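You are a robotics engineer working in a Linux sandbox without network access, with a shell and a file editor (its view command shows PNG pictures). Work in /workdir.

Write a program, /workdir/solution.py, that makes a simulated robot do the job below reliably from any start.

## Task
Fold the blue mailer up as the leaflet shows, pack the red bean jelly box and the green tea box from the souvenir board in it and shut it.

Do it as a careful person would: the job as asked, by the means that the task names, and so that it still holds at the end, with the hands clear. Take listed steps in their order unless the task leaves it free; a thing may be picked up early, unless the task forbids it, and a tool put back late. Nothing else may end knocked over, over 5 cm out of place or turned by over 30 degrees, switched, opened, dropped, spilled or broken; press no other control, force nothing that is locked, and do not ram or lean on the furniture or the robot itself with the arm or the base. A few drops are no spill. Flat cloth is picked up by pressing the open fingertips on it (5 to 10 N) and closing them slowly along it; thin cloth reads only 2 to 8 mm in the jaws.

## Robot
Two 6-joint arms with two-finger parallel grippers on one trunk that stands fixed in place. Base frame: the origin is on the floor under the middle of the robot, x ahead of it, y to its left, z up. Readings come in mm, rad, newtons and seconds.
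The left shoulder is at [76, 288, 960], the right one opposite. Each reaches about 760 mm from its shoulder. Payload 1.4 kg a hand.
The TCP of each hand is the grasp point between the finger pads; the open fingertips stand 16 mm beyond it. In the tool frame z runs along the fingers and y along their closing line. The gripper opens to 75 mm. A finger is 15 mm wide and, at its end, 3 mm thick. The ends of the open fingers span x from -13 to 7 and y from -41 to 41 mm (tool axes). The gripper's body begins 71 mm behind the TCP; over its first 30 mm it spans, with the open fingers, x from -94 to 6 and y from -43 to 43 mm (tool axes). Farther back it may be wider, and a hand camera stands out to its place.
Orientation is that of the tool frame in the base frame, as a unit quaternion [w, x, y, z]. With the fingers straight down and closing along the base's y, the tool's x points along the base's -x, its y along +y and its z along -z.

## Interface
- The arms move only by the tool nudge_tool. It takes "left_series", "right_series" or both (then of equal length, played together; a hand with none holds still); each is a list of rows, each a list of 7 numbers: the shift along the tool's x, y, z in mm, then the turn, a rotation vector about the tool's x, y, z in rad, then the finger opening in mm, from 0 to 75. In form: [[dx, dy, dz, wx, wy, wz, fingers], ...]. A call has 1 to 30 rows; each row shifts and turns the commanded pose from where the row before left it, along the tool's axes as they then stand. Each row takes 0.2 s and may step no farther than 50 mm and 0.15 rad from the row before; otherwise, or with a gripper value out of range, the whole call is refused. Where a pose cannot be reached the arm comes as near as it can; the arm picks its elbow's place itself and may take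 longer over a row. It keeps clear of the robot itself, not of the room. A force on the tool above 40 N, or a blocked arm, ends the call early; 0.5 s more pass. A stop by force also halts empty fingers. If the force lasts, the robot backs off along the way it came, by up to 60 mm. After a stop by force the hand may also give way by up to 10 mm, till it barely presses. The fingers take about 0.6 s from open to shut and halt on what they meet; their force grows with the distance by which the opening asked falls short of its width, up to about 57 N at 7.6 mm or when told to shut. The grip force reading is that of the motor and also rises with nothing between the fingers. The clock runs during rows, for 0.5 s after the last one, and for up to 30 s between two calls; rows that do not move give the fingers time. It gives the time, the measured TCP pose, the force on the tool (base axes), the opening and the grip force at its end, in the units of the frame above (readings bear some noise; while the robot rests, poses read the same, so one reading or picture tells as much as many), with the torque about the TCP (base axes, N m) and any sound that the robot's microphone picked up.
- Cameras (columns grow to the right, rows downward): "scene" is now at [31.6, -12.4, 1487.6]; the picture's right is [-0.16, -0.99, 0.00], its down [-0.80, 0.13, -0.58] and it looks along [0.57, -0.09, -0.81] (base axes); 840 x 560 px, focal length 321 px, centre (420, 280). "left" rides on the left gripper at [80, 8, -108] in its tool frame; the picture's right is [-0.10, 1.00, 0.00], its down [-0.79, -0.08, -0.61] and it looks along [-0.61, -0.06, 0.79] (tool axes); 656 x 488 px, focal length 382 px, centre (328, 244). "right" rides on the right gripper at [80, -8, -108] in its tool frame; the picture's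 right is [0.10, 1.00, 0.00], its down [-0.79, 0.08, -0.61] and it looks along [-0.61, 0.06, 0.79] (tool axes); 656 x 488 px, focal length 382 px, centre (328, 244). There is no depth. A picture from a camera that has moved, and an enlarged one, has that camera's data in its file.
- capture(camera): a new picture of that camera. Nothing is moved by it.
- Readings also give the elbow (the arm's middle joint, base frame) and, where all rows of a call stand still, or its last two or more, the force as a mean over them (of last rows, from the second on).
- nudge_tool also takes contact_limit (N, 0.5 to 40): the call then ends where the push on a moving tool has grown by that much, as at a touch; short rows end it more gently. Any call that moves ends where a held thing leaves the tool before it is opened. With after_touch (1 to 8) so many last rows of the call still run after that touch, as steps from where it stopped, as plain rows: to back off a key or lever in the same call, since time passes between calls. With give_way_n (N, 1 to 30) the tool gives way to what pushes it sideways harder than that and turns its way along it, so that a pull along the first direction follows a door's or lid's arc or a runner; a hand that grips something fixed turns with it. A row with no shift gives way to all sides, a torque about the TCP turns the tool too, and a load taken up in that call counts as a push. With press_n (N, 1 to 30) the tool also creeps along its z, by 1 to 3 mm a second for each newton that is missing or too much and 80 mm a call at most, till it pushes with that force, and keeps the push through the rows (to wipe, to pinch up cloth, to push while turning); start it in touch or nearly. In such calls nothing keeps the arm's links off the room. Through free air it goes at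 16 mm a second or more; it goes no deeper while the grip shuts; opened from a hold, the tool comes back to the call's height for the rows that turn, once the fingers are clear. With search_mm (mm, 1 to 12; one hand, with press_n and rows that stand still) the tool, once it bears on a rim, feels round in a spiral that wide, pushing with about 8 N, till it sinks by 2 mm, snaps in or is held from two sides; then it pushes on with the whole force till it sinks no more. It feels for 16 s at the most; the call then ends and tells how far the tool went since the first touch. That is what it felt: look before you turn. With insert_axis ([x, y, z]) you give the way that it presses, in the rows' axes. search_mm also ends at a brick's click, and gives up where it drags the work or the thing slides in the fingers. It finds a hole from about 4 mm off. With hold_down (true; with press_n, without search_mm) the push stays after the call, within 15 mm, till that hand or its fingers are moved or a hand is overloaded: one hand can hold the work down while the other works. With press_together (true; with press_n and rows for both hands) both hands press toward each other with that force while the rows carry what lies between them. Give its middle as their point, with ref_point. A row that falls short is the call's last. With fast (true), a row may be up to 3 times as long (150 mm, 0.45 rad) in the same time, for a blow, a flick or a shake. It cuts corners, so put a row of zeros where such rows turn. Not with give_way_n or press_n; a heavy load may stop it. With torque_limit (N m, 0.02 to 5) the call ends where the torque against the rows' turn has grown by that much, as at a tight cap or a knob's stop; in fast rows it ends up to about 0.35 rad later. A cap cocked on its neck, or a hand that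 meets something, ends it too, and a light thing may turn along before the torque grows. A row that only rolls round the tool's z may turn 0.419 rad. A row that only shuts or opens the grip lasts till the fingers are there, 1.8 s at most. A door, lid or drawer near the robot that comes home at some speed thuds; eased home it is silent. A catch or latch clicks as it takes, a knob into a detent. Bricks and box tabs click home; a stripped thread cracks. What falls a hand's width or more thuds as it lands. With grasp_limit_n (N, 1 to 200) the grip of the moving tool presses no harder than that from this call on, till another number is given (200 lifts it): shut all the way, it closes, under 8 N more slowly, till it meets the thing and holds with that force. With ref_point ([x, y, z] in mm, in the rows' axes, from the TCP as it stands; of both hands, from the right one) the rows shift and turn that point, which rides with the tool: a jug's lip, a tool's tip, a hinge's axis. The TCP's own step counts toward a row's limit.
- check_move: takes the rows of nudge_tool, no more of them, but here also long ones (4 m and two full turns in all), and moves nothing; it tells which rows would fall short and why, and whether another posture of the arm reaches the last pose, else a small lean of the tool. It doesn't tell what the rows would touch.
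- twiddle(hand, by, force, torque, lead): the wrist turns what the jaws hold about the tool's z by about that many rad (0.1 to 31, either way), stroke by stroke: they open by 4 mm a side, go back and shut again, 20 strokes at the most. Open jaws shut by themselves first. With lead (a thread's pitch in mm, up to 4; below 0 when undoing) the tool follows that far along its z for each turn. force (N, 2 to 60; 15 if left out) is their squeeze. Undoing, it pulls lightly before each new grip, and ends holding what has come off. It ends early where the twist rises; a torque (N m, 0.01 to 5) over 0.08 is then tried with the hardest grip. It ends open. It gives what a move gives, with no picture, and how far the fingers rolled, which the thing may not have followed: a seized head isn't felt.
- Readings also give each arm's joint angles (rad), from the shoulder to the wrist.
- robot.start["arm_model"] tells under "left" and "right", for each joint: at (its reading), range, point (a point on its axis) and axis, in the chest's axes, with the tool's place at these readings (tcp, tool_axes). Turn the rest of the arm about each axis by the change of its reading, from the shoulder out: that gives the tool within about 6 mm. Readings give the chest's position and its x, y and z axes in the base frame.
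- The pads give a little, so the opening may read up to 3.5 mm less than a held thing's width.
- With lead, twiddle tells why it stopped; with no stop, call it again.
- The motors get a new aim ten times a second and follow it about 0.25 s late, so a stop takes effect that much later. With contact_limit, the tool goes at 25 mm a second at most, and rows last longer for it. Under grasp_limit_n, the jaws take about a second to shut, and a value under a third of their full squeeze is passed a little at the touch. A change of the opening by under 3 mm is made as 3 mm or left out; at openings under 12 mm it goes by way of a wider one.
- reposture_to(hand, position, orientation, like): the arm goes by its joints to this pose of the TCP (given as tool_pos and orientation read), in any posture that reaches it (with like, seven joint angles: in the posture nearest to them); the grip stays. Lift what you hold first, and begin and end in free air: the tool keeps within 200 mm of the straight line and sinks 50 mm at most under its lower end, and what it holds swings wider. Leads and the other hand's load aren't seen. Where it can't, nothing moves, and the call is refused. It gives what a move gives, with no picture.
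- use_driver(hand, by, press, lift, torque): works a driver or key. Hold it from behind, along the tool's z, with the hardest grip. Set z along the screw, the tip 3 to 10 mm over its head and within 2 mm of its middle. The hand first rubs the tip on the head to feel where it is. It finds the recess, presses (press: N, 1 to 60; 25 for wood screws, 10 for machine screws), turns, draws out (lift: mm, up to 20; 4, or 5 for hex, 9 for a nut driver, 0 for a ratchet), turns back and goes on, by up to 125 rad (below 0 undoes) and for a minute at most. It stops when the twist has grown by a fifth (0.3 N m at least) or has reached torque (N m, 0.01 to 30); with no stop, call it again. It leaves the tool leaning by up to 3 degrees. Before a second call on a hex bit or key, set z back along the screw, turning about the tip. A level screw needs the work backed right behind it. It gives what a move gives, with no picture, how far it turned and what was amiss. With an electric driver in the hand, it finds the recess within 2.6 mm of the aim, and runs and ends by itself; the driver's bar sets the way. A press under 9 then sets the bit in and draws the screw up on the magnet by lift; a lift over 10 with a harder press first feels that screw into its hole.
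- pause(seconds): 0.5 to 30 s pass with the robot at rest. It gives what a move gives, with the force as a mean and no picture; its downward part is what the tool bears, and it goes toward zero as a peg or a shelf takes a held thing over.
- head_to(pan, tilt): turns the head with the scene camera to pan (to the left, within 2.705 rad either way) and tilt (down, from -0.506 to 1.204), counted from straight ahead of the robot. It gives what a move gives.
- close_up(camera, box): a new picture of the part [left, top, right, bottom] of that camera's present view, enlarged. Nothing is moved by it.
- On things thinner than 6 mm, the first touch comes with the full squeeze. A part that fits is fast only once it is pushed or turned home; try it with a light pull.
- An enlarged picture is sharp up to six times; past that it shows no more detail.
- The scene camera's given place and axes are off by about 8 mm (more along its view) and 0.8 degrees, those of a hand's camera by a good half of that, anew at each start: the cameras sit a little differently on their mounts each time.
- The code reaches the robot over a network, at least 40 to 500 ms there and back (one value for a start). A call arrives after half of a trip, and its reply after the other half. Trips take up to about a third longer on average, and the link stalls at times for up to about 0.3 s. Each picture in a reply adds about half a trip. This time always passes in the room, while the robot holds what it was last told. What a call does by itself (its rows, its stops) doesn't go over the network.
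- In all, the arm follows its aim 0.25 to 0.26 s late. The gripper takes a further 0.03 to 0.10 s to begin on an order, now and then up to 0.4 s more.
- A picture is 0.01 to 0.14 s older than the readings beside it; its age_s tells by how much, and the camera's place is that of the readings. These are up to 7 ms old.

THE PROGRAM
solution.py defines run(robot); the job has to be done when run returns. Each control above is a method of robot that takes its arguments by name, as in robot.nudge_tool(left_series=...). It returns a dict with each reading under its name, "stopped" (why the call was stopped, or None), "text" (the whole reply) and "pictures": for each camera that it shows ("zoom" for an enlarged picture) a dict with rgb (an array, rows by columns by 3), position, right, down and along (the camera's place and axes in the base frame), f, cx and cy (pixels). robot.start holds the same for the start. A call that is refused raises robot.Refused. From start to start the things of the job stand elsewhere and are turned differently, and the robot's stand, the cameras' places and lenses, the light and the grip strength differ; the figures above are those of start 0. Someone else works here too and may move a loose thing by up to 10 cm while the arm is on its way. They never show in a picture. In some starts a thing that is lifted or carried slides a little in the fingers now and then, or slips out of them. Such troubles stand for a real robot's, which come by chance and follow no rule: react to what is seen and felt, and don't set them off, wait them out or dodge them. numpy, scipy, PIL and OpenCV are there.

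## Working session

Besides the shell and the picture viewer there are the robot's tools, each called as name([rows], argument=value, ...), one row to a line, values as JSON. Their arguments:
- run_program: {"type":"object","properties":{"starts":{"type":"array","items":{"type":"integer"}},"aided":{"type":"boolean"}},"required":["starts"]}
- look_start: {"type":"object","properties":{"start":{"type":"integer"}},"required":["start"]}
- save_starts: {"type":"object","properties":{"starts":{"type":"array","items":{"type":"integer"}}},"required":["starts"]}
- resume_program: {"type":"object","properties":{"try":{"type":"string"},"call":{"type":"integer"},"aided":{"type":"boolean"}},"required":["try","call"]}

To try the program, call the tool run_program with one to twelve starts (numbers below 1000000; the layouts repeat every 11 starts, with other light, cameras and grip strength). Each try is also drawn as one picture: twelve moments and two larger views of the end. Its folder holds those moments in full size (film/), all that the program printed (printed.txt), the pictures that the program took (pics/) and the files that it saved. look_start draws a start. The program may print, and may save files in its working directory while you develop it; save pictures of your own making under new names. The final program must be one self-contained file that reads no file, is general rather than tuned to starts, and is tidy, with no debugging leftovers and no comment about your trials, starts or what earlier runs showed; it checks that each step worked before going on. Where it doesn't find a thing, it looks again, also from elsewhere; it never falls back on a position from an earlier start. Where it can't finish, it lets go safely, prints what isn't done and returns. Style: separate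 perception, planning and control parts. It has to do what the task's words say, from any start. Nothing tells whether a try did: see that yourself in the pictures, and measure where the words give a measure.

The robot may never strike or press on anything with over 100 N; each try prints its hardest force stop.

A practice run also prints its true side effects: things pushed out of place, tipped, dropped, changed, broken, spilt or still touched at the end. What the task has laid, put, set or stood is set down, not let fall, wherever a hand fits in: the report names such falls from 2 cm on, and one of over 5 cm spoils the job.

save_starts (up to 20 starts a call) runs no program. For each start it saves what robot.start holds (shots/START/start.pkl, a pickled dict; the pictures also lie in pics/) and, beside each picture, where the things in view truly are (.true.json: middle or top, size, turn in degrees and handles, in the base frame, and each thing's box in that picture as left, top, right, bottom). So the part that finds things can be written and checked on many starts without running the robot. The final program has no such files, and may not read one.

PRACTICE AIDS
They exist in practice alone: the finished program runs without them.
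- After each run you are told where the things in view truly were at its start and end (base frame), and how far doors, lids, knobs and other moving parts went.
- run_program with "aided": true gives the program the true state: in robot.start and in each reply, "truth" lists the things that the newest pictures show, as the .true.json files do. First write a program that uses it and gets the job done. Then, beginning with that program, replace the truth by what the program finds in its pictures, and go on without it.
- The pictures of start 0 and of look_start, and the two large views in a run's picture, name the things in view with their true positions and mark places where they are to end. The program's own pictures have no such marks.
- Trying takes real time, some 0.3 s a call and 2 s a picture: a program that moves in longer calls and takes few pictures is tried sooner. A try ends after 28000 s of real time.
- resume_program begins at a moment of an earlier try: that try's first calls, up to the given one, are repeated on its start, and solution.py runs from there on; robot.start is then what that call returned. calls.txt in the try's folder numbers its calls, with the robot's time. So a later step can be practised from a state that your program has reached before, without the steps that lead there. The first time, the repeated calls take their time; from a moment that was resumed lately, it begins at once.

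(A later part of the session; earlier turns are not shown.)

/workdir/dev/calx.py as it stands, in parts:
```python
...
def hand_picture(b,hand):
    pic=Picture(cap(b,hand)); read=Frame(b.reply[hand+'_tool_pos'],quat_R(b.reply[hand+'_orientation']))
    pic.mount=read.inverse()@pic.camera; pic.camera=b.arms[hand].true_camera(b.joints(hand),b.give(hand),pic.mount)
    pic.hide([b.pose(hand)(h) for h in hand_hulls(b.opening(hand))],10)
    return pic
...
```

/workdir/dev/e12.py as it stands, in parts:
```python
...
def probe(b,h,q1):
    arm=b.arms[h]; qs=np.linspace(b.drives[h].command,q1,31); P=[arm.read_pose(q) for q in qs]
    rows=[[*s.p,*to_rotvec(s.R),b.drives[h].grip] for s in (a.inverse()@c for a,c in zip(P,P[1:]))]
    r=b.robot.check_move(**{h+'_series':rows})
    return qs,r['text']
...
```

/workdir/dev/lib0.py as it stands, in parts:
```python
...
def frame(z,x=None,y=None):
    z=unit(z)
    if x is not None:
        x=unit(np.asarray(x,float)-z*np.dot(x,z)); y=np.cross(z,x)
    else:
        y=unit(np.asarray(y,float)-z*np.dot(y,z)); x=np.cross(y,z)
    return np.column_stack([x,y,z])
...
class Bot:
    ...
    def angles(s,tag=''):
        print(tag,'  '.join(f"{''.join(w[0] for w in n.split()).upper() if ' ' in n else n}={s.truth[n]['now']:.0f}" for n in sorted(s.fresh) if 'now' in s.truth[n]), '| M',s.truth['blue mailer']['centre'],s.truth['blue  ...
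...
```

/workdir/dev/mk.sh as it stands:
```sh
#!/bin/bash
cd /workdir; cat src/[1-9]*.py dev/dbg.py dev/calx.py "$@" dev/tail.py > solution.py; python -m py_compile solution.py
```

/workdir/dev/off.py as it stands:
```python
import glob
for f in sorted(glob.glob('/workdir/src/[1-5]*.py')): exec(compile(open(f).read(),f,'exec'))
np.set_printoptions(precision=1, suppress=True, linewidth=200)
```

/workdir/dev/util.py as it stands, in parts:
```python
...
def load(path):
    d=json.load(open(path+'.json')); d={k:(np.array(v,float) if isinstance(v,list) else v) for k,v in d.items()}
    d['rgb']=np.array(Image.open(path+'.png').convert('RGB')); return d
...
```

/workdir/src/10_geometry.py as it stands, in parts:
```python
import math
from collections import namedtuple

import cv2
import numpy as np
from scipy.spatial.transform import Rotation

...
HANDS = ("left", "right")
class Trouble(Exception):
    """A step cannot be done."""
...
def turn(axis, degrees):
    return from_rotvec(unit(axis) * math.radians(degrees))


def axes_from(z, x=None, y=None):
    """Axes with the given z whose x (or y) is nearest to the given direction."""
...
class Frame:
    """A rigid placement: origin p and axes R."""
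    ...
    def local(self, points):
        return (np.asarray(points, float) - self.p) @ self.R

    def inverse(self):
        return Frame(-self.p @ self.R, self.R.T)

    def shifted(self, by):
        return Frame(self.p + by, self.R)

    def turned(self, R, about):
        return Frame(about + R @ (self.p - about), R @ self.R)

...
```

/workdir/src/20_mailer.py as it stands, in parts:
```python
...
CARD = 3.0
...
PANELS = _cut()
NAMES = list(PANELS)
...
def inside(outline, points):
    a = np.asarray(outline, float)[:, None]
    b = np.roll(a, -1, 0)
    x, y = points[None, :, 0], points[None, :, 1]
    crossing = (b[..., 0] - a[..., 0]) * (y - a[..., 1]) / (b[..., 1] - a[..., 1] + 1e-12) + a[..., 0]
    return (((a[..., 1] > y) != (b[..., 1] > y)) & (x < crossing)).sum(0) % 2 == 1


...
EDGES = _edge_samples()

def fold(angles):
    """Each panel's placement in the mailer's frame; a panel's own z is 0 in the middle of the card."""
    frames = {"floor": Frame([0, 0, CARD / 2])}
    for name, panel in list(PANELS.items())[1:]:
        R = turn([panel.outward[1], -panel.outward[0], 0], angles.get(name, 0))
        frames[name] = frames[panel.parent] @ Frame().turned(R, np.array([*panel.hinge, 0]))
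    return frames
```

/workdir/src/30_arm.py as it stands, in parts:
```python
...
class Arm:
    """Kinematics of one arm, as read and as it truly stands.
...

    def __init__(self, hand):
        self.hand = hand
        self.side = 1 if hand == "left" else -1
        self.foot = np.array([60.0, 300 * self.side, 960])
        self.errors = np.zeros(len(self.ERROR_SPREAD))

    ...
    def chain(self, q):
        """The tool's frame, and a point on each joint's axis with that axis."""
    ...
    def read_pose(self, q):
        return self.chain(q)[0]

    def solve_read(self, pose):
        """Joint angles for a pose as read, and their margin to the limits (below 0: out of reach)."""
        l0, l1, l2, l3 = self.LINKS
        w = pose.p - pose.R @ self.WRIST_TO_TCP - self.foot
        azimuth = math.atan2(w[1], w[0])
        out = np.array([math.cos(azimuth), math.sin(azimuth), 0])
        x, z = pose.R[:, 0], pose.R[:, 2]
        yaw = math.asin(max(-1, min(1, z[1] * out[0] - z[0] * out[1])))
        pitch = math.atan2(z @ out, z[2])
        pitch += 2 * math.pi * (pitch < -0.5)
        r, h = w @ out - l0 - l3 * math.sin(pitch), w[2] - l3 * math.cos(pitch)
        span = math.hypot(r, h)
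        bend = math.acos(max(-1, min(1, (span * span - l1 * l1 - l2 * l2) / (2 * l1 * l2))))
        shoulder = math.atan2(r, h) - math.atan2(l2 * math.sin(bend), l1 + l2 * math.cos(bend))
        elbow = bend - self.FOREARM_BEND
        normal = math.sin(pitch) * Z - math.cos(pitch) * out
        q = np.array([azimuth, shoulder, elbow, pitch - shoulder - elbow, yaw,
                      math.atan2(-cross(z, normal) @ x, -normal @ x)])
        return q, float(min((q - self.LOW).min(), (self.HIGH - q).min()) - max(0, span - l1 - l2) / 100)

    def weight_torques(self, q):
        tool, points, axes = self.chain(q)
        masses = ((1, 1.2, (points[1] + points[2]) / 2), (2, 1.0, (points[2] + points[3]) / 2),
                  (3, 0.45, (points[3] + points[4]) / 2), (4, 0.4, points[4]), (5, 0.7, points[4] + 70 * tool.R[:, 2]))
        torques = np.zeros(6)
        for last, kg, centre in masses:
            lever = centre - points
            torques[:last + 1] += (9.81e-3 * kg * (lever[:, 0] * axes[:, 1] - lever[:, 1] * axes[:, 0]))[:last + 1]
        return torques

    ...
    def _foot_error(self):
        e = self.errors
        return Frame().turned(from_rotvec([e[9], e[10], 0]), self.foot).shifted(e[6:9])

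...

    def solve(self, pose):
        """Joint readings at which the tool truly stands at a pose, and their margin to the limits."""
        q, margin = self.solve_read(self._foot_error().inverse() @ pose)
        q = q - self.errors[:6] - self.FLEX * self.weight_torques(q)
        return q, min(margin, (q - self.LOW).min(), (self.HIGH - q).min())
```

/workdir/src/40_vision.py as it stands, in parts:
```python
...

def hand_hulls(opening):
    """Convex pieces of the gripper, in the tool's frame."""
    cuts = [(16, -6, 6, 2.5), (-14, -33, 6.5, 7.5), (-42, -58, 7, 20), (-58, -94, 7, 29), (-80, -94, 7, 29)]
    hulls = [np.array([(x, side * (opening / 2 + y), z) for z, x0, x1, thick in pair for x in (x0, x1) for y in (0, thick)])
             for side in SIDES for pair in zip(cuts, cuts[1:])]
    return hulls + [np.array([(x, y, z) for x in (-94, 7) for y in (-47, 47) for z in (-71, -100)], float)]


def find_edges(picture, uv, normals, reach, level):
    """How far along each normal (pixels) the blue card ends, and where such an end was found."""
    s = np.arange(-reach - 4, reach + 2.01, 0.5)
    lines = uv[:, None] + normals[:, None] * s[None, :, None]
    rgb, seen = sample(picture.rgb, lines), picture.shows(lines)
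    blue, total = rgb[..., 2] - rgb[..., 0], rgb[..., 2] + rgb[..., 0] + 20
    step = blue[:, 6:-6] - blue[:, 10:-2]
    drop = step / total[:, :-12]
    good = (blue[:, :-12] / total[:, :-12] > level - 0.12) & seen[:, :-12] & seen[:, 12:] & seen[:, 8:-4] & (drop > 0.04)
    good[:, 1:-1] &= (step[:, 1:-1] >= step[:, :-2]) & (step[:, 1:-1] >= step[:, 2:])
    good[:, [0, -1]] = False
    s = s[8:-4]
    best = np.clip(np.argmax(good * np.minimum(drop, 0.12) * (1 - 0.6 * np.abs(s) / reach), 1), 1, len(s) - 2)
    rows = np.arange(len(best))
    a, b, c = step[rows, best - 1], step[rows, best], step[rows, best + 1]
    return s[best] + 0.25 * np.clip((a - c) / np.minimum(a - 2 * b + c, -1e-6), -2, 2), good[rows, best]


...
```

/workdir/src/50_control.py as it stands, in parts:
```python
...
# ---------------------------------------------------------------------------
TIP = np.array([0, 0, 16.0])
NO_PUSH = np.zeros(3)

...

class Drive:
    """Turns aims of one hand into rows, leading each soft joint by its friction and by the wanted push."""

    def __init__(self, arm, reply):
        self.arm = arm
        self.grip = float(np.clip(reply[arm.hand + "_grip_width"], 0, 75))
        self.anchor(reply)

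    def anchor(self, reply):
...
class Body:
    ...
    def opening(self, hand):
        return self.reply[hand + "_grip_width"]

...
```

View /workdir/runs/025_start1/film.png

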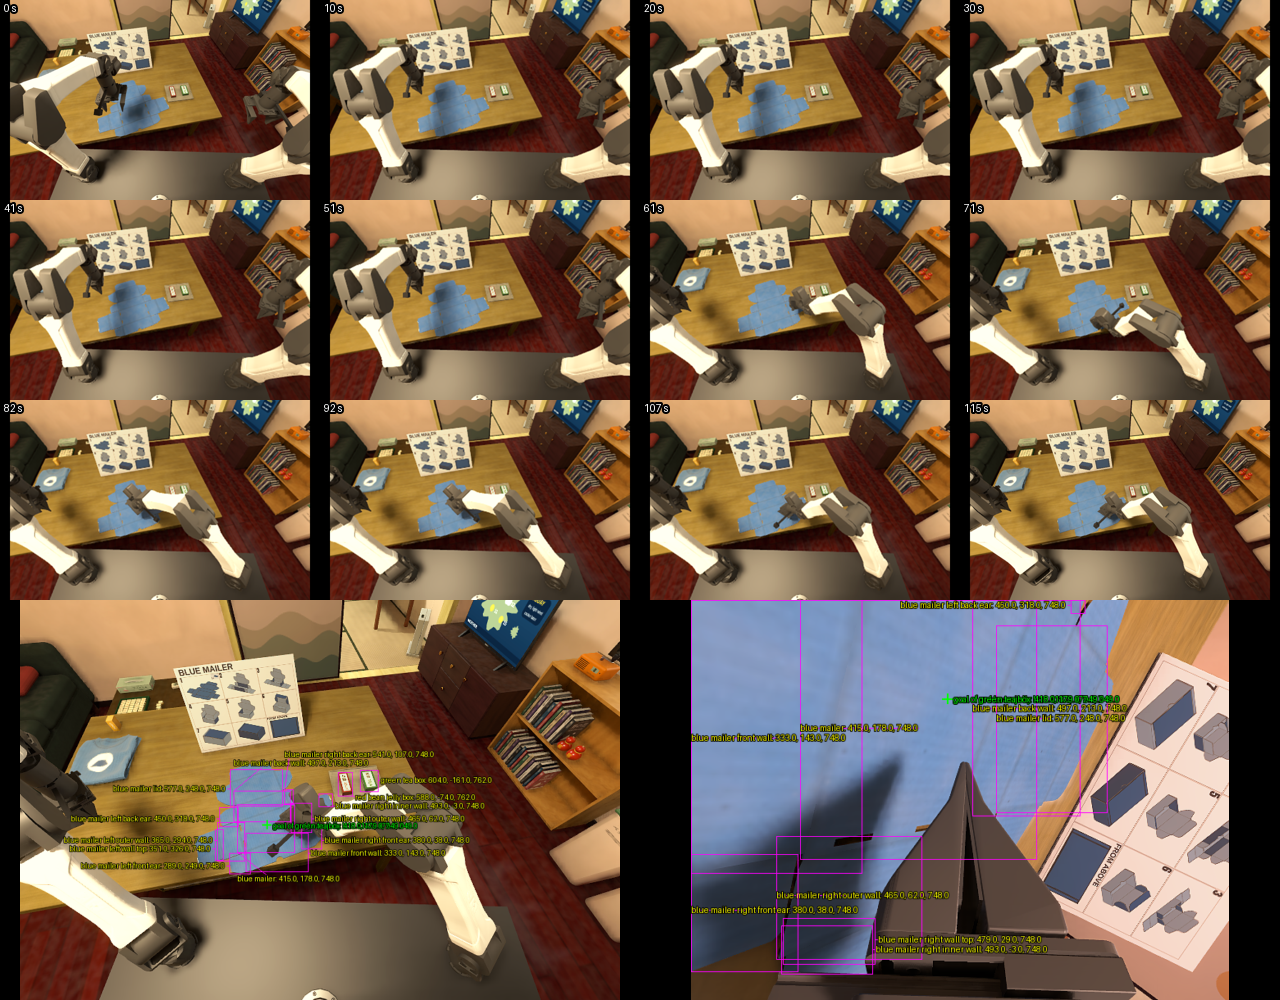

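```bash
cd /workdir && python3 - <<'E'
s=open('src/30_arm.py').read()
a=s.index('    def solve_read(self, pose):'); b=s.index('    def weight_torques')
s=s[:a]+'''    def postures(self, p, R):
        """For tool poses as read: joint angles, their margin to the limits (below 0: out of reach), elbow, knuckle."""
        l0, l1, l2, l3 = self.LINKS
        w = p - R @ self.WRIST_TO_TCP - self.foot
        azimuth = np.arctan2(w[:, 1], w[:, 0])
        out = np.c_[np.cos(azimuth), np.sin(azimuth), np.zeros(len(w))]
        x, y, z = R.transpose(2, 0, 1)
        yaw = np.arcsin(np.clip(z[:, 1] * out[:, 0] - z[:, 0] * out[:, 1], -1, 1))
        pitch = (np.arctan2((z * out).sum(1), z[:, 2]) + 0.5) % (2 * math.pi) - 0.5
        r, h = np.hypot(w[:, 0], w[:, 1]) - l0 - l3 * np.sin(pitch), w[:, 2] - l3 * np.cos(pitch)
        span = np.hypot(r, h)
        bend = np.arccos(np.clip((span * span - l1 * l1 - l2 * l2) / (2 * l1 * l2), -1, 1))
        shoulder = np.arctan2(r, h) - np.arctan2(l2 * np.sin(bend), l1 + l2 * np.cos(bend))
        elbow = bend - self.FOREARM_BEND

        def upright(ahead, up):
            return out * ahead[:, None] + Z * up[:, None]

        normal = upright(-np.cos(pitch), np.sin(pitch))
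        roll = np.arctan2((normal * y).sum(1), -(normal * x).sum(1))
        q = np.c_[azimuth, shoulder, elbow, pitch - shoulder - elbow, yaw, roll]
        read = q - self.errors[:6]
        margin = np.minimum(read - self.LOW, self.HIGH - read).min(1) - np.maximum(0, span - l1 - l2 + 3) / 10
        return (q, margin, self.foot + upright(l0 + l1 * np.sin(shoulder), l1 * np.cos(shoulder)),
                self.foot + upright(l0 + r, h))

'''+s[b:]
a=s.index('    def solve(self, pose):')
s=s[:a]+'''    def solve(self, pose):
        """Joint readings at which the tool truly stands at a pose, and their margin to the limits."""
        pose = self._foot_error().inverse() @ pose
        q, margin = (part[0] for part in self.postures(pose.p[None], pose.R[None])[:2])
        return q - self.errors[:6] - self.FLEX * self.weight_torques(q), margin


# The gripper in the tool's frame. Sections of a finger: distance from its tip, least x, thickness.
TIP = np.array([0, 0, 16.0])
FINGER = np.array([(0, -6, 2.5), (30, -33, 7.5), (58, -58, 20), (74, -94, 29), (87, -94, 29)])
FINGER_EDGE = 6.5
BLOCKS = np.array([[(-94, -47, -100), (7, 47, -71)], [(-74, -30, -195), (-14, 30, -100)],
                   [(-14, -12, -135), (70, 12, -105)], [(66, -22, -140), (100, 22, -102)]], float)


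def hand_hulls(opening):
    """Corners of the gripper's convex pieces."""
    fingers = [np.array([(x, side * (opening / 2 + y), TIP[2] - back) for back, least, thick in pair
                         for y in (0, thick) for x in (least, FINGER_EDGE)])
               for side in SIDES for pair in zip(FINGER, FINGER[1:])]
    return fingers + [np.array([(x, y, z) for z in block[:, 2] for y in block[:, 1] for x in block[:, 0]])
                      for block in BLOCKS]


def hand_distance(points, opening):
    """About how far points (in the tool's frame) lie outside the gripper."""
    def outside(*excess):
        return np.sqrt(sum(np.maximum(e, 0) ** 2 for e in excess)) + np.minimum(np.maximum.reduce(excess), 0)

    x, y, z = points[..., 0], np.abs(points[..., 1]), points[..., 2]
    back, across = TIP[2] - z, y - opening / 2
    least, thick = (np.interp(back, FINGER[:, 0], FINGER[:, k]) for k in (1, 2))
    distance = outside(np.maximum(x - FINGER_EDGE, 0.74 * (least - x)), np.maximum(-across, across - thick),
                       np.maximum(-back, back - FINGER[-1, 0]))
    for low, high in BLOCKS:
        distance = np.minimum(distance, outside(np.maximum(low[0] - x, x - high[0]), y - high[1],
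                                                np.maximum(low[2] - z, z - high[2])))
    return distance


'''
open('src/30_arm.py','w').write(s)
s=open('src/40_vision.py').read()
a=s.index('def hand_hulls'); b=s.index('def find_edges')
open('src/40_vision.py','w').write(s[:a]+s[b:])
s=open('src/50_control.py').read().replace('TIP = np.array([0, 0, 16.0])\n','')
open('src/50_control.py','w').write(s)
s=open('dev/calx.py').read().replace("hand_hulls(b.opening(hand))]","hand_hulls(b.opening(hand))[:9]]")
open('dev/calx.py','w').write(s)
E
cat > tmp/t.py <<'E'
exec(open('/workdir/dev/off.py').read())
import pickle,re
D=pickle.load(open('/workdir/runs/025_start1/probe.pkl','rb'))
L,Rr=Arm('left'),Arm('right')
q=D[5][2][20]; T=L.read_pose(q); print(np.abs(L.postures(T.p[None],T.R[None])[0]-q).max())
g=np.linspace(0,1,4); W=np.array([[ (a if i&1 else 1-a)*(b if i&2 else 1-b)*(c if i&4 else 1-c) for i in range(8)] for a in g for b in g for c in g])
HP=np.vstack([W@h for h in hand_hulls(0)])
def balls(P): return np.vstack([np.linspace(P[2],P[3],8),np.linspace(P[3],P[4],3)])
def body(q):
    T,P,_=L.chain(q); f=lambda p:np.hypot(np.maximum(p[:,0]-120,0),np.maximum(p[:,2]-890,0))
    col=lambda p:np.hypot(np.hypot(p[:,0]-60,p[:,1]-300),np.maximum(p[:,2]-960,0))
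    up=np.linspace(P[1],P[2],10)
    return round(f(T(HP)).min()),round(f(balls(P)).min()),round(hand_distance(T.local(up),0).min())
def other(q,qr):
    T,P,_=L.chain(q); U,Q,_=Rr.chain(qr)
    return round(hand_distance(T.local(U(HP)),0).min()),round(min(hand_distance(T.local(balls(Q)),0).min(),hand_distance(U.local(balls(P)),0).min())),round(np.linalg.norm(balls(P)[:,None]-balls(Q),axis=2).min())
first=lambda d:d[2][int(re.search(r'row (\d+)',d[3]).group(1))]
print('body hit',sorted(body(first(d)) for d in D if 'body' in d[3]))
ok=np.array([body(d[2][-1]) for d in D if d[0]==0 and 'every' in d[3]]); print('ok',np.sort(ok,0)[:6].T)
print('arm hit',sorted(other(first(d),d[1]) for d in D if 'other' in d[3])[-40:])
ok=np.array([other(d[2][-1],d[1]) for d in D if d[0]>0 and 'every' in d[3]]); print('ok',np.sort(ok,0)[:8].T)
E
python3 tmp/t.py
```

```text
8.881784197001252e-16
body hit [(0, 0, 191), (0, 53, 101), (0, 57, 129), (0, 63, 171), (2, 46, 110), (5, 77, 104), (7, 136, 96), (13, 48, 224), (15, 43, 98), (16, 147, 118), (18, 108, 179), (21, 76, 200), (22, 68, 62), (22, 95, 107), (23, 70, 213), (23, 101, 180), (26, 166, 137), (27, 91, 186), (28, 41, 211), (28, 108, 117), (31, 128, 164), (31, 172, 205), (34, 140, 175), (68, 199, 40), (72, 217, 21)]
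ok [[ 0  0  0  0  0  0]
 [ 0  6 20 49 51 73]
 [47 53 56 60 65 69]]
arm hit [(-2, 87, 195), (-1, 62, 116), (0, 48, 105), (1, 28, 127), (1, 49, 115), (2, 66, 135), (2, 68, 205), (3, 86, 198), (4, 70, 178), (4, 82, 185), (7, 67, 180), (7, 68, 115), (8, 57, 211), (9, 58, 113), (10, 70, 217), (11, 78, 230), (11, 91, 202), (12, 60, 167), (14, 72, 225), (15, 73, 118), (15, 84, 129), (17, 87, 192), (20, 58, 126), (21, 67, 175), (22, 68, 123), (23, 77, 110), (26, 65, 155), (26, 67, 162), (27, 56, 157), (27, 66, 224), (29, 82, 196), (30, 65, 189), (31, 74, 185), (31, 79, 229), (31, 80, 163), (36, 82, 171), (42, 86, 197), (43, 74, 233), (46, 80, 189), (48, 86, 189)]
ok [[-18 -17 -17 -16 -15 -15 -14 -14]
 [ 31  31  38  40  42  47  48  48]
 [117 122 123 128 136 136 137 140]]
```

```bash
cd /workdir && cat > tmp/t2.py <<'E'
exec(open('/workdir/dev/off.py').read())
import pickle,re
from scipy.optimize import least_squares
D=pickle.load(open('/workdir/runs/025_start1/probe.pkl','rb'))
L,Rr=Arm('left'),Arm('right')
def pack(arm,qs):
    c=[arm.chain(q) for q in qs]; return np.array([t[0].p for t in c]),np.array([t[0].R for t in c]),np.array([t[1] for t in c])
def data(word,grp):
    ql=[];qr=[];y=[]
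    for d in D:
        if not grp(d[0]): continue
        k=31 if 'every' in d[3] else int(re.search(r'row (\d+)',d[3]).group(1))
        for j in (k-1,k-3,k-6): ql.append(d[2][j]); qr.append(d[1]); y.append(1)
        if word in d[3]: ql.append(d[2][k]); qr.append(d[1]); y.append(-1)
    return pack(L,ql),pack(Rr,qr),np.array(y)
def sph(A,u):
    p,R,P=A; s=u[2:].reshape(-1,3); c=p[:,None]+np.einsum('nij,kj->nki',R,np.c_[s[:,0],0*s[:,0],s[:,1]])
    t=np.linspace(0,1,6)[None,:,None]
    return np.concatenate([c,P[:,4:5],P[:,3:4]*(1-t)+P[:,2:3]*t],1),np.r_[s[:,2],u[0],[u[1]]*6]
A,B,y=data('other',lambda g:g>0); Ab,_,yb=data('body',lambda g:g==0)
def clear(u):
    a,r=sph(A,u); b,_=sph(B,u); return (np.linalg.norm(a[:,:,None]-b[:,None],axis=3)-r[:,None]-r).min((1,2))
def cb(u,v):
    a,r=sph(Ab,u); P=Ab[2]; t=np.linspace(0,1,8)[None,:,None]; up=P[:,1:2]*(1-t)+P[:,2:3]*t; n=len(u[2:])//3
    return np.minimum((np.hypot(np.maximum(a[...,0]-v[0],0),np.maximum(np.maximum(a[...,2]-v[1],v[3]-a[...,2]),0))-r).min(1),(np.linalg.norm(a[:,:n,None]-up[:,None],axis=3)-r[:n,None]-v[2]).min((1,2)))
rng=np.random.default_rng(0)
for it in range(4):
    u0=np.array([35,35, -44,-85,55, 82,-122,25, -44,-130,35, -20,-30,20.,130,890,40,800])+rng.normal(size=18)*8*(it>0)
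    f=lambda w:np.r_[np.maximum(0,1-y*clear(w[:-4])),np.maximum(0,1-yb*cb(w[:-4],w[-4:])),(w-u0)*0.02]
    r=least_squares(f,u0,loss='soft_l1',max_nfev=60); u=r.x; c=clear(u[:-4]); c2=cb(u[:-4],u[-4:])
    print(round(r.cost),u,'|',np.sort(c[y<0])[-3:],np.sort(c[y>0])[:3],np.sort(c2[yb<0])[-3:],np.sort(c2[yb>0])[:3])
E
python3 tmp/t2.py
```

```text
1331 [  45.    47.2  -90.   -58.6   17.8   89.9 -100.8   12.5  -61.4 -154.3   56.9   21.2  -15.5    7.6  160.2  829.2   35.6  785.9] | [34.1 34.1 35.4] [-32.6 -29.7 -25.3] [14.6 22.1 24.9] [-56.9 -56.9 -47.2]
1665 [  52.3   54.9  -66.7 -139.2   52.    90.9  -90.9    9.6  -53.4 -137.5   32.6  -26.8  -28.2    9.6  154.6  841.4   36.9  779. ] | [40.7 43.3 63.4] [-33.5 -30.8 -21.4] [23.2 23.9 43.7] [-54.9 -54.9 -54.9]
1311 [  29.8   36.5  -86.   -55.6   19.7   95.   -94.3   10.   -58.1 -156.7   58.1   27.7  -15.7    6.   166.4  818.6   33.6  827.7] | [34.8 35.  35.8] [-29.8 -29.3 -24.8] [28.2 31.1 38.8] [-50.6 -33.9 -28.2]
1479 [  20.4   49.1  -59.4 -147.2   57.7   79.1  -95.8   13.9  -47.3 -130.3   23.   -67.7   -7.7   15.3  173.9  815.1   41.7  829.5] | [45.  46.9 55.3] [-29.  -16.  -15.5] [28.7 30.3 34.4] [-41.  -37.3 -32.6]
```

```bash
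cd /workdir && cat >> tmp/t.py <<'E'
print('--')
for d in D:
    if 'other' in d[3]:
        q=first(d); o=other(q,d[1])
        if o[0]>20:
            T,P,_=L.chain(q); U,Q,_=Rr.chain(d[1]); i=np.argmin(hand_distance(T.local(U(HP)),0)); j=np.argmin(hand_distance(U.local(T(HP)),0))
            print(d[0],o,'R',HP[i],'L',HP[j],'Lwrist in R',U.local(P[4]).round(),'Rwrist in L',T.local(Q[4]).round(),re.search(r'short by [^;)]*',d[3]).group(0))
E
python3 tmp/t.py | sed -n '/--/,$p'; ls runs/025_start1/film; python3 -c "
from PIL import Image
import glob
f=sorted(glob.glob('/workdir/runs/025_start1/film/*'))
ims=[Image.open(x) for x in f]; print([i.size for i in ims])
o=Image.new('RGB',(1440,800))
for k,(i,b) in enumerate(((0,(200,130,380,330)),(5,(380,210,560,360)),(6,(340,250,520,400)),(7,(340,210,520,360)),(10,(330,230,510,380)),(1,(130,130,310,300)))):
    s=ims[i].width/840; o.paste(ims[i].crop([int(x*s) for x in b]).resize((480,400),Image.LANCZOS).point(lambda v:min(255,int(255*(v/255)**.6))),(k%3*480,k//3*400))
o.save('/workdir/tmp/m.png')"
```

```text
--
1 (27, 56, 157) R [ -54.   -30.  -131.7] L [-94.  29. -58.] Lwrist in R [ -74. -154. -194.] Rwrist in L [-167.   41.  -75.] short by 17.0 mm and 0.122 rad
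1 (30, 65, 189) R [ -14.   -30.  -163.3] L [-6.  -2.5 16. ] Lwrist in R [ -37. -210. -264.] Rwrist in L [-50. -34.  63.] short by 9.0 mm and 0.052 rad
1 (31, 79, 229) R [ -60.3  -47.  -100. ] L [ 100.   22. -102.] Lwrist in R [ -90. -220. -124.] Rwrist in L [ 179.   25. -124.] short by 16.0 mm and 0.035 rad
1 (43, 74, 233) R [ -34.   -30.  -163.3] L [ 100.  -22. -102.] Lwrist in R [  10. -225. -133.] Rwrist in L [170. -32. -78.] short by 7.0 mm and 0.017 rad
2 (29, 82, 196) R [-94. -47. -71.] L [-6.  -2.5 16. ] Lwrist in R [-238.  -26. -208.] Rwrist in L [-117.  -86.   -1.] short by 21.0 mm and 0.105 rad
2 (31, 74, 185) R [ -94.   47. -100.] L [-94. -47. -71.] Lwrist in R [-189.  115. -173.] Rwrist in L [-159.  -66.  -37.] short by 14.0 mm and 0.07 rad
2 (26, 65, 155) R [ -74.    30.  -131.7] L [-94. -29. -58.] Lwrist in R [-191.   50. -198.] Rwrist in L [-179.  -25.  -87.] short by 9.0 mm and 0.07 rad
2 (22, 68, 123) R [-94.  -29.  -66.7] L [ -60.3  -47.  -100. ] Lwrist in R [-151.  -51. -136.] Rwrist in L [  -2. -110. -199.] short by 8.0 mm and 0.035 rad
2 (31, 80, 163) R [ -94.   -15.7 -100. ] L [-26.7 -47.  -71. ] Lwrist in R [-193.   65. -152.] Rwrist in L [-129. -119.  -93.] short by 7.0 mm and 0.035 rad
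2 (36, 82, 171) R [ -94.   47. -100.] L [  7. -47. -71.] Lwrist in R [-199.   74. -196.] Rwrist in L [ -82. -127.  -54.] short by 12.0 mm and 0.052 rad
2 (46, 80, 189) R [-94.  47. -71.] L [-41.3 -11.7 -23.3] Lwrist in R [-229.   35. -190.] Rwrist in L [-132. -109.  -39.] short by 12.0 mm and 0.07 rad
2 (23, 77, 110) R [ -94.   47. -100.] L [-26.7 -47.  -71. ] Lwrist in R [-154.   -2. -169.] Rwrist in L [ -39. -109. -180.] short by 14.0 mm and 0.052 rad
2 (26, 67, 162) R [ -74.   30. -195.] L [  88.7  -22.  -102. ] Lwrist in R [-205.  -21. -234.] Rwrist in L [ 85. -87. -85.] short by 6.0 mm and 0.017 rad
2 (48, 86, 189) R [ -94.   47. -100.] L [-41.3 -11.7 -23.3] Lwrist in R [-218.   74. -187.] Rwrist in L [-128. -123.  -48.] short by 5.0 mm and 0.017 rad
3 (27, 66, 224) R [ -14.    30.  -163.3] L [ 100.     7.3 -102. ] Lwrist in R [ 55. 179. -76.] Rwrist in L [156.   2. -67.] short by 5.0 mm and 0.017 rad
3 (42, 86, 197) R [  7.  47. -71.] L [-15.   -4.2   6. ] Lwrist in R [  15.  189. -210.] Rwrist in L [-146.  -71.   -6.] short by 15.0 mm and 0.07 rad
3 (21, 67, 175) R [-26.7  47.  -71. ] L [-70.  -23.  -47.3] Lwrist in R [   0.  169. -166.] Rwrist in L [-153.  -51.  -40.] short by 12.0 mm and 0.07 rad
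00_0s.png
01_10s.png
02_20s.png
03_30s.png
04_41s.png
05_51s.png
06_61s.png
07_71s.png
08_82s.png
09_92s.png
10_107s.png
11_115s.png
[(640, 400), (640, 400), (640, 400), (640, 400), (640, 400), (640, 400), (640, 400), (640, 400), (640, 400), (640, 400), (640, 400), (640, 400)]
```

View /workdir/tmp/m.png

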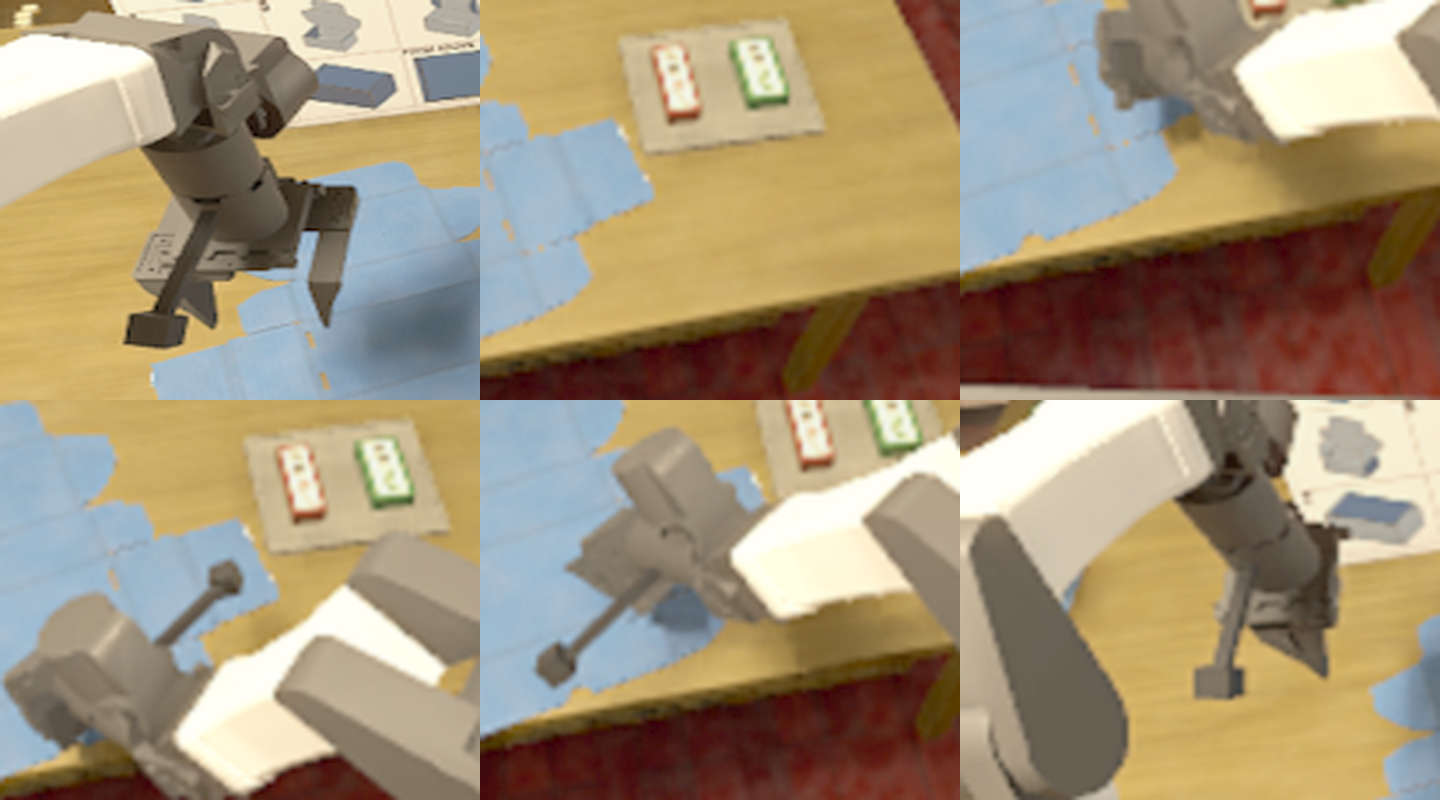

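```bash
cd /workdir && cat > tmp/t3.py <<'E'
exec(open('/workdir/tmp/t.py').read().split('def balls')[0])
def other(q,qr):
    T,P,A=L.chain(q); U,Q,B=Rr.chain(qr)
    bl=lambda P,A:np.vstack([np.linspace(P[2],P[3],8),np.linspace(P[3],P[4],3),P[4]+A[4]*35,P[4]+A[4]*66])
    a,b=bl(P,A),bl(Q,B)
    return round(hand_distance(T.local(U(HP)),0).min()),round(min(hand_distance(T.local(b),0).min(),hand_distance(U.local(a),0).min())-35),round(np.linalg.norm(a[:,None]-b,axis=2).min()-70)
first=lambda d:d[2][int(re.search(r'row (\d+)',d[3]).group(1))]
print('arm hit',sorted((other(first(d),d[1]) for d in D if 'other' in d[3]),key=min)[-12:])
print('ok',np.sort([min(other(d[2][-1],d[1])) for d in D if d[0]>0 and 'every' in d[3]])[:50])
E
python3 tmp/t3.py
```

```text
8.881784197001252e-16
arm hit [(17, -5, 61), (-3, -5, -4), (48, -5, 64), (-4, 2, 55), (-3, -2, 49), (3, -3, 62), (31, -1, 71), (26, -1, 30), (42, -1, 71), (30, 0, 105), (11, 2, 77), (11, 3, 95)]
ok [-18 -17 -17 -16 -16 -15 -15 -14 -14 -14 -14 -14 -14 -13 -13 -13 -13 -13 -13 -13 -13 -13 -13 -12 -12 -12 -11 -11 -11 -11 -10 -10  -9  -9  -9  -9  -9  -8  -8  -7  -6  -4  -2  -1   0   1   1   1   3
   3]
```

```bash
cd /workdir && head -12 runs/019_start1/printed.txt | cut -c1-120; head -14 runs/017_start1/printed.txt | cut -c1-120
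```

```text
down in -3.7,0.8 out 58.2,-1.1 g=61.9/0.1 Fz=16.4 [0.0]
grip in -3.1,1.4 out 53.1,-0.5 g=56.2/1.4 Fz=13.6 [0.3]
lim in -0.4,1.4 out 53.2,0.7 g=53.6/8.2 Fz=13.6 [1.7]
lim in -0.1,1.2 out 53.5,0.9 g=53.6/8.1 Fz=14.1 [2.0]
2 in 0.1,1.4 out 53.5,4.7 g=53.5/7.8 Fz=13.9 [6.0]
6 in -0.8,1.6 out 52.1,8.5 g=53.3/6.9 Fz=13.6 [10.2]
10 in -0.7,1.7 out 51.3,12.2 g=53.1/6.2 Fz=13.0 [14.5]
14 in 9.1,2.8 out 35.6,10.3 g=27.5/0.0 Fz=8.9 [0.4]
rel in -21.9,97.2 out 50.3,115.6 g=74.5/0.1 Fz=-3.1 [2.7]
Traceback (most recent call last):
l 0 [-1.5  6.8  5.6  4.6 20.2  7.5] 0.95 track [-2.8 -0.9  0.4]
l 1 [ 11.8   4.9  -1.7   4.1 -10.4  -6.2] 0.96 track [-3.7  2.9 -2.1]
l 2 [-8.6 -0.1 -0.3  0.7  2.4  6.1] 0.98 track [-1.5 -0.2  0.6]
l 3 [ 0.8 -1.6  0.4  0.4  0.6  0.8] 0.93 track [ 0.4 -1.6 -0.8]
l 4 [ 0.5 -1.4 -0.9 -0.1 -1.1 -0.4] 0.93 track [-0.5 -0.7 -0. ]
l 5 [-1.2 -1.1  0.   1.5 -3.9 -1.5] 0.97 track [-1.3 -0.5  0. ]
l 6 [ 0.2 -0.9 -0.  -0.5  2.5  0.9] 0.86 track [-0.7  0.2  0. ]
l 7 [-0.1 -3.  -1.5  0.9  0.1  0. ] 0.92 track [-0.3 -0.  -0.5]
l 8 [-0.8 -0.8  0.8  1.9 -2.   0.5] 0.92 track [-1.2  0.1  0. ]
Traceback (most recent call last):
```

```bash
cd /workdir && python3 - <<'E'
s=open('src/20_mailer.py').read()
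a=s.index('def fold(angles):')
s=s[:a]+'''def _surface_samples(step=14.0):
    samples = {}
    for k, (name, panel) in enumerate(PANELS.items()):
        low, high = np.min(panel.outline, 0), np.max(panel.outline, 0)
        grid = np.mgrid[low[0] + step:high[0] - 5:step, low[1] + step:high[1] - 5:step].reshape(2, -1).T
        points = np.vstack([grid[inside(panel.outline, grid)], EDGES[EDGES[:, 0] == k, 1:3][::2]])
        samples[name] = np.c_[points, np.zeros(len(points))]
    return samples


SURFACES = _surface_samples()


class Mailer:
    """The mailer as it stands: its frame and the angle of each crease (0 is flat)."""

    def __init__(self, frame, angles=None):
        self.frame = frame
        self.angles = {name: 0.0 for name in NAMES[1:]} | (angles or {})
        self.panels = {"floor": frame @ Frame([0, 0, CARD / 2])}      # a panel's own z is 0 inside the card
        for name in NAMES[1:]:
            parent, hinge, outward, _ = PANELS[name]
            R = turn([outward[1], -outward[0], 0], self.angles[name])
            self.panels[name] = self.panels[parent] @ Frame().turned(R, np.array([*hinge, 0]))

    def bent(self, angles):
        return Mailer(self.frame, self.angles | angles)

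    def moved(self, frame):
        return Mailer(frame, self.angles)

    def points(self, without=()):
        return np.vstack([self.panels[name](SURFACES[name]) for name in NAMES if name not in without])

    def around(self, name, along, radius, angle, under=0.0):
        """The point at a radius and angle from a crease, `along` it, and `under` a panel standing at that angle."""
        parent, hinge, outward, _ = PANELS[name]
        c, s = math.cos(math.radians(angle)), math.sin(math.radians(angle))
        flat = np.array(hinge) + np.abs(outward[::-1]) * along + np.array(outward) * (radius * c + under * s)
        return self.panels[parent]([*flat, radius * s - under * c])

    def heading(self, name, angle):
        """The way that a panel points at an angle of its crease."""
        return self.around(name, 0, 1, angle) - self.around(name, 0, 0, 0)


'''
open('src/20_mailer.py','w').write(s)

s=open('src/30_arm.py').read()
s=s.replace('''        return (q, margin, self.foot + upright(l0 + l1 * np.sin(shoulder), l1 * np.cos(shoulder)),
                self.foot + upright(l0 + r, h))
''','''        corners = [l0 * out, upright(l0 + l1 * np.sin(shoulder), l1 * np.cos(shoulder)), upright(l0 + r, h), w, w + 66 * normal]
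        return q, margin, self.foot + self.BALLS @ np.stack(corners, 1)
''').replace("(below 0: out of reach), elbow, knuckle.","(below 0: out of reach), the balls.")
s=s.replace('''
    def __init__(self, hand):''','''    # Balls that cover the links, as blends of shoulder, elbow, knuckle, wrist and wrist motor.
    BALLS = np.maximum(0, 1 - np.abs(np.r_[0.3, 0.55, 0.8, np.linspace(1, 2, 6), 2.5, 3, 3.5, 4][:, None] - np.arange(5)))
    UPPER_ARM = slice(0, 4)
    LOWER_ARM = slice(5, None)
    BALL_RADIUS = 35.0

    def __init__(self, hand):''')
open('src/30_arm.py','w').write(s)
s=open('src/10_geometry.py').read().replace("from collections import namedtuple\n","from collections import namedtuple\nfrom functools import lru_cache\n")
open('src/10_geometry.py','w').write(s)
s=open('src/50_control.py').read()
a=s.index('NO_PUSH = '); b=s.index('class Drive')
open('src/50_control.py','w').write(s[:a]+s[b:])
E
cat > src/45_planning.py <<'E'
# ---------------------------------------------------------------------------
# Planning: poses and ways that the arms reach without touching what they should not
# ---------------------------------------------------------------------------
NO_PUSH = np.zeros(3)
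NOTHING = np.zeros((0, 4))
BENCH_FRONT, BENCH_TOP = 165.0, 925.0           # the robot's own stand
FIELD_LOW, FIELD_HIGH, FIELD_STEP = np.array([-150, 0, -250]), np.array([155, 120, 70]), 2.5

# Where the tool should truly be, its opening, and the force that its point `at` should exert (None: as before).
Aim = namedtuple("Aim", "pose grip push at", defaults=(None, None, None, None))
# The tool's point `at` is to be on `point`, with one of the given axes; card: the mailer's points at that moment.
Stop = namedtuple("Stop", "point axes card grip push at", defaults=(0, NO_PUSH, TIP))
Route = namedtuple("Route", "cost hand aims")


def _all_axes():
    axes = []
    for tilt in range(0, 91, 10):
        count = max(1, round(30 * math.sin(math.radians(tilt))))
        for azimuth in np.arange(count) * 360 / count:
            lean = turn(turn(Z, azimuth) @ X, tilt) @ axes_from(-Z, x=X)
            axes += [lean @ turn(Z, roll) for roll in range(0, 360, 20)]
    return np.array(axes)


ANY_AXES = _all_axes()


@lru_cache(maxsize=None)
def hand_field(opening):
    grid = np.stack(np.meshgrid(*(np.arange(a, b + 1, FIELD_STEP, dtype=np.float32) for a, b in zip(FIELD_LOW, FIELD_HIGH)),
                                indexing="ij"), -1)
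    return hand_distance(grid, opening).astype(np.float32)


@lru_cache(maxsize=None)
def hand_skin(opening):
    shares = np.array([[1, 0], [0.5, 0.5], [0, 1]])
    return thinned(np.vstack([np.kron(np.kron(shares, shares), shares) @ hull for hull in hand_hulls(opening)]), 12)


def thinned(points, step):
    return points[np.unique(np.floor(points / step), axis=0, return_index=True)[1]]


def balls(centres, radius):
    return np.c_[centres, np.full(len(centres), radius)]


def arm_solid(arm, aims):
    """Balls (x, y, z, radius) that stand for an arm at all these aims."""
    parts = [NOTHING]
    for aim in aims:
        parts += [balls(aim.pose(hand_skin(round(aim.grip))), 0),
                  balls(arm.postures(aim.pose.p[None], aim.pose.R[None])[2][0], arm.BALL_RADIUS)]
    return thinned(np.vstack(parts), 14)


def hand_gaps(p, R, opening, points):
    """For each tool pose and point: its distance from the gripper, and how far it is behind the fingertips."""
    local = points.astype(np.float32) @ R.astype(np.float32) - (p[:, None] @ R).astype(np.float32)
    local[..., 1] = np.abs(local[..., 1])
    field = hand_field(5 * round(opening / 5))
    cell = [np.clip((local[..., k] - float(FIELD_LOW[k])) / FIELD_STEP + 0.5, 0, field.shape[k] - 1).astype(np.int32)
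            for k in range(3)]
    return field[tuple(cell)], float(TIP[2]) - local[..., 2]


class Room:
    """The table top and what stands on it beside the mailer."""

    def __init__(self, table):
        self.table = table
        self.things = NOTHING

    def strain(self, arm, p, R, opening, card, solid, berth=0.0):
        """Joint angles for tool poses, and a cost for nearing limits and obstacles (infinite where it won't do).

        The fingertips may touch the card and the table unless a berth is asked for.
        """
        q, margin, links = arm.postures(p, R)
        cost = np.where(margin > 0.06, (np.maximum(0, 0.25 - margin) / 0.1) ** 2, np.inf)

        def charge(shortfall):
            live = np.isfinite(cost)
            if live.any():
                short = np.maximum(shortfall(p[live], R[live], links[live]).reshape(live.sum(), -1).max(1), 0)
                cost[live] += np.where(short < 7, (short / 2) ** 2, np.inf)

        def wanted(back):
            return np.maximum(np.clip(0.16 * (back - 25), -4, 10), berth or -4)

        def table(p, R, links):
            corners = np.vstack(hand_hulls(opening))
            x, z = (p[:, k:k + 1] + R[:, k] @ corners.T for k in (0, 2))
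            lower = links[:, arm.LOWER_ARM] - arm.BALL_RADIUS
            return np.c_[self.table + wanted(TIP[2] - corners[:, 2]) - z, np.minimum(BENCH_FRONT - x, BENCH_TOP - z),
                         self.table + 10 - lower[..., 2], np.minimum(BENCH_FRONT - lower[..., 0], BENCH_TOP - lower[..., 2])]

        def own_arm(p, R, links):
            return 55 - hand_distance((links[:, arm.UPPER_ARM] - p[:, None]) @ R, opening)

        def links_near(points, radius):
            tree = cKDTree(points)
            reach = arm.BALL_RADIUS + radius + 12
            return lambda p, R, links: reach - tree.query(links, distance_upper_bound=reach)[0]

        def near(points):
            return points[np.linalg.norm(points[:, :3] - p.mean(0), axis=1) < 270 + np.ptp(p, axis=0).max()]

        def hand_card(p, R, links):
            gap, back = hand_gaps(p, R, opening, near(card))
            return wanted(back) - gap

        def hand_solid(p, R, links):
            return 14 + near(solid)[:, 3] - hand_gaps(p, R, opening, near(solid)[:, :3])[0]

        solid = np.vstack([solid, self.things])
        checks = [table, own_arm, links_near(card, 0)] + [links_near(solid[solid[:, 3] == r, :3], r) for r in set(solid[:, 3])]
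        for check in checks + [hand_card] * bool(len(near(card))) + [hand_solid] * bool(len(near(solid))):
            charge(check)
        return q, cost

    def route(self, arm, stops, solid=NOTHING):
        """Chooses the tool's axes at each stop so that the arm is strained and turned least."""
        layers = []
        for stop in stops:
            p = stop.point - stop.axes @ stop.at
            q, cost = self.strain(arm, p, stop.axes, stop.grip, stop.card, solid)
            live = np.flatnonzero(np.isfinite(cost))
            q, cost, axes, before = q[live], cost[live], stop.axes[live], None
            if layers and len(live):
                q0, cost0, axes0 = layers[-1][:3]
                swing = np.degrees(np.arccos(np.clip((axes.reshape(-1, 9) @ axes0.reshape(-1, 9).T - 1) / 2, -1, 1)))
                total = cost0 + np.where((swing < 36) & (np.abs(q[:, 5:] - q0[:, 5]) < 1), (swing / 25) ** 2, np.inf)
                cost, before = cost + total.min(1), total.argmin(1)
            if not np.isfinite(cost).any():
                return Route(math.inf, arm.hand, [None] * len(layers))
            layers.append((q, cost, axes, p[live], before))
        aims, k = [], np.argmin(cost)
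        for stop, (_, _, axes, p, before) in zip(stops[::-1], layers[::-1]):
            aims.insert(0, Aim(Frame(p[k], axes[k]), stop.grip, stop.push, stop.at))
            k = None if before is None else before[k]
        return Route(float(cost.min()), arm.hand, aims)

    def way(self, arm, start, end, opening, card, solid):
        """Poses between which the joints can go straight from one pose to another through free air."""
        def joints(pose):
            return arm.postures(pose.p[None], pose.R[None])[0][0]

        def length(a, b):
            return np.linalg.norm((a - b) * [450, 450, 400, 250, 180, 120])

        def strain(qs):
            poses = [arm.read_pose(q) for q in qs]
            return self.strain(arm, np.array([a.p for a in poses]), np.array([a.R for a in poses]), opening, card, solid, 12)[1]

        def free(a, b):
            return strain(np.linspace(a, b, 3 + int(length(a, b) / 15))[1:-1]).max() < 10

        rng = np.random.default_rng(0)
        trees = [[[joints(start)]], [[joints(end)]]]
        for k in range(600):
            mine, theirs = trees[k % 2], trees[1 - k % 2]
            branch = mine[rng.integers(len(mine))] if k > 60 else mine[0]
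            if k:
                pose = arm.read_pose(branch[-1] + (theirs[0][0] - branch[-1]) * rng.uniform(0, 0.6) * rng.integers(2))
                pose = pose.shifted(rng.normal(0, 25, 3) + Z * rng.uniform(0, 120) - pose.R[:, 2] * rng.uniform(0, 80))
                q = np.clip(joints(pose), arm.LOW + 0.2, arm.HIGH - 0.2)
                if strain([q])[0] > 2 or not free(branch[-1], q):
                    continue
                branch = branch + [q]
                mine.append(branch)
            for other in sorted(theirs, key=lambda other: length(other[-1], branch[-1]) + 100 * len(other))[:2]:
                if free(branch[-1], other[-1]):
                    way = (branch + other[::-1])[::1 if k % 2 == 0 else -1]
                    return [arm.read_pose(q) for q in way[1:-1]] + [end]
        raise Trouble("the %s arm has no free way" % arm.hand)


E
sed -i 's/^from scipy.spatial.transform import Rotation/from scipy.spatial import cKDTree\nfrom scipy.spatial.transform import Rotation/' src/10_geometry.py
cat > dev/off.py <<'E'
import glob,time,pickle
for f in sorted(glob.glob('/workdir/src/[1-9]*.py')): exec(compile(open(f).read(),f,'exec'))
np.set_printoptions(precision=1, suppress=True, linewidth=200)
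ARMS={h:Arm(h) for h in HANDS}
def desc(r,m):
    if not np.isfinite(r.cost): return f"{r.hand[0]} inf@{len(r.aims)}"
    def one(a):
        z=-a.pose.R[:,2]@m.frame.R; x=a.pose.R[:,0]@m.frame.R
        return f"{math.degrees(math.acos(min(1,z[2]))):.0f}@{math.degrees(math.atan2(z[1],z[0])):.0f}/{math.degrees(math.atan2(x[1],x[0])):.0f}"
    o=[one(a) for a in r.aims]
    return f"{r.hand[0]} {r.cost:.1f} "+' '.join(x if i==0 or x!=o[i-1] else '.' for i,x in enumerate(o))
E
cat > tmp/t.py <<'E'
exec(open('/workdir/dev/off.py').read())
room=Room(745); BALL=np.array([0,0,12.])
print(len(ANY_AXES))
for c,yaw in (((415,178),-67),((400,150),-45),((400,200),-20),((400,250),-90)):
    m=Mailer(Frame([*c,745],turn(Z,yaw)),dict(back=22,front=19,innerL=24,innerR=24))
    st=[Stop(m.around('back',x,r,a,u),ANY_AXES,m.bent({'back':b}).points(),at=BALL) for x,r,a,u,b in
        [(-160,75,22,5,22),(-135,75,22,18,22),(-112,72,22,18,22),(-92,65,40,22,40),(-76,58,60,14,60),(-72,55,80,8,80),(-70,55,100,6,100),(-65,55,120,6,120),(-65,55,145,6,145),(-65,55,168,6,168)]]
    t=time.time(); r=room.route(ARMS['left'],st); print(c,yaw,desc(r,m),round(time.time()-t,1))
    if np.isfinite(r.cost):
        card=thinned(np.vstack([s.card for s in st[:8]]),10); solid=arm_solid(ARMS['left'],r.aims[:8])
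        for xy in ((40,0),(60,-20),(20,-20)):
            t=time.time(); print('   ',xy,desc(room.route(ARMS['right'],[Stop(m.frame([*xy,7]),ANY_AXES,card,at=BALL)],solid),m),round(time.time()-t,1))
E
python3 tmp/t.py
```

```text
3366
(415, 178) -67 l 4.6 60@-161/-72 . . 70@-177/-89 80@-179/-90 60@157/-103 . . . 50@165/-97 0.5
    (40, 0) r 0.0 50@-70/12 0.0
    (60, -20) r 0.0 40@-80/23 0.0
    (20, -20) r 0.2 50@-101/-164 0.0
(400, 150) -45 l 4.7 50@-170/-77 . . 70@174/-96 80@159/-112 70@148/-120 60@149/-118 . . . 0.3
    (40, 0) r 0.9 50@-76/8 0.0
    (60, -20) r 0.0 30@-69/-173 0.0
    (20, -20) r 0.0 50@-61/13 0.0
(400, 200) -20 l inf@8 0.3
(400, 250) -90 l inf@7 0.2
```

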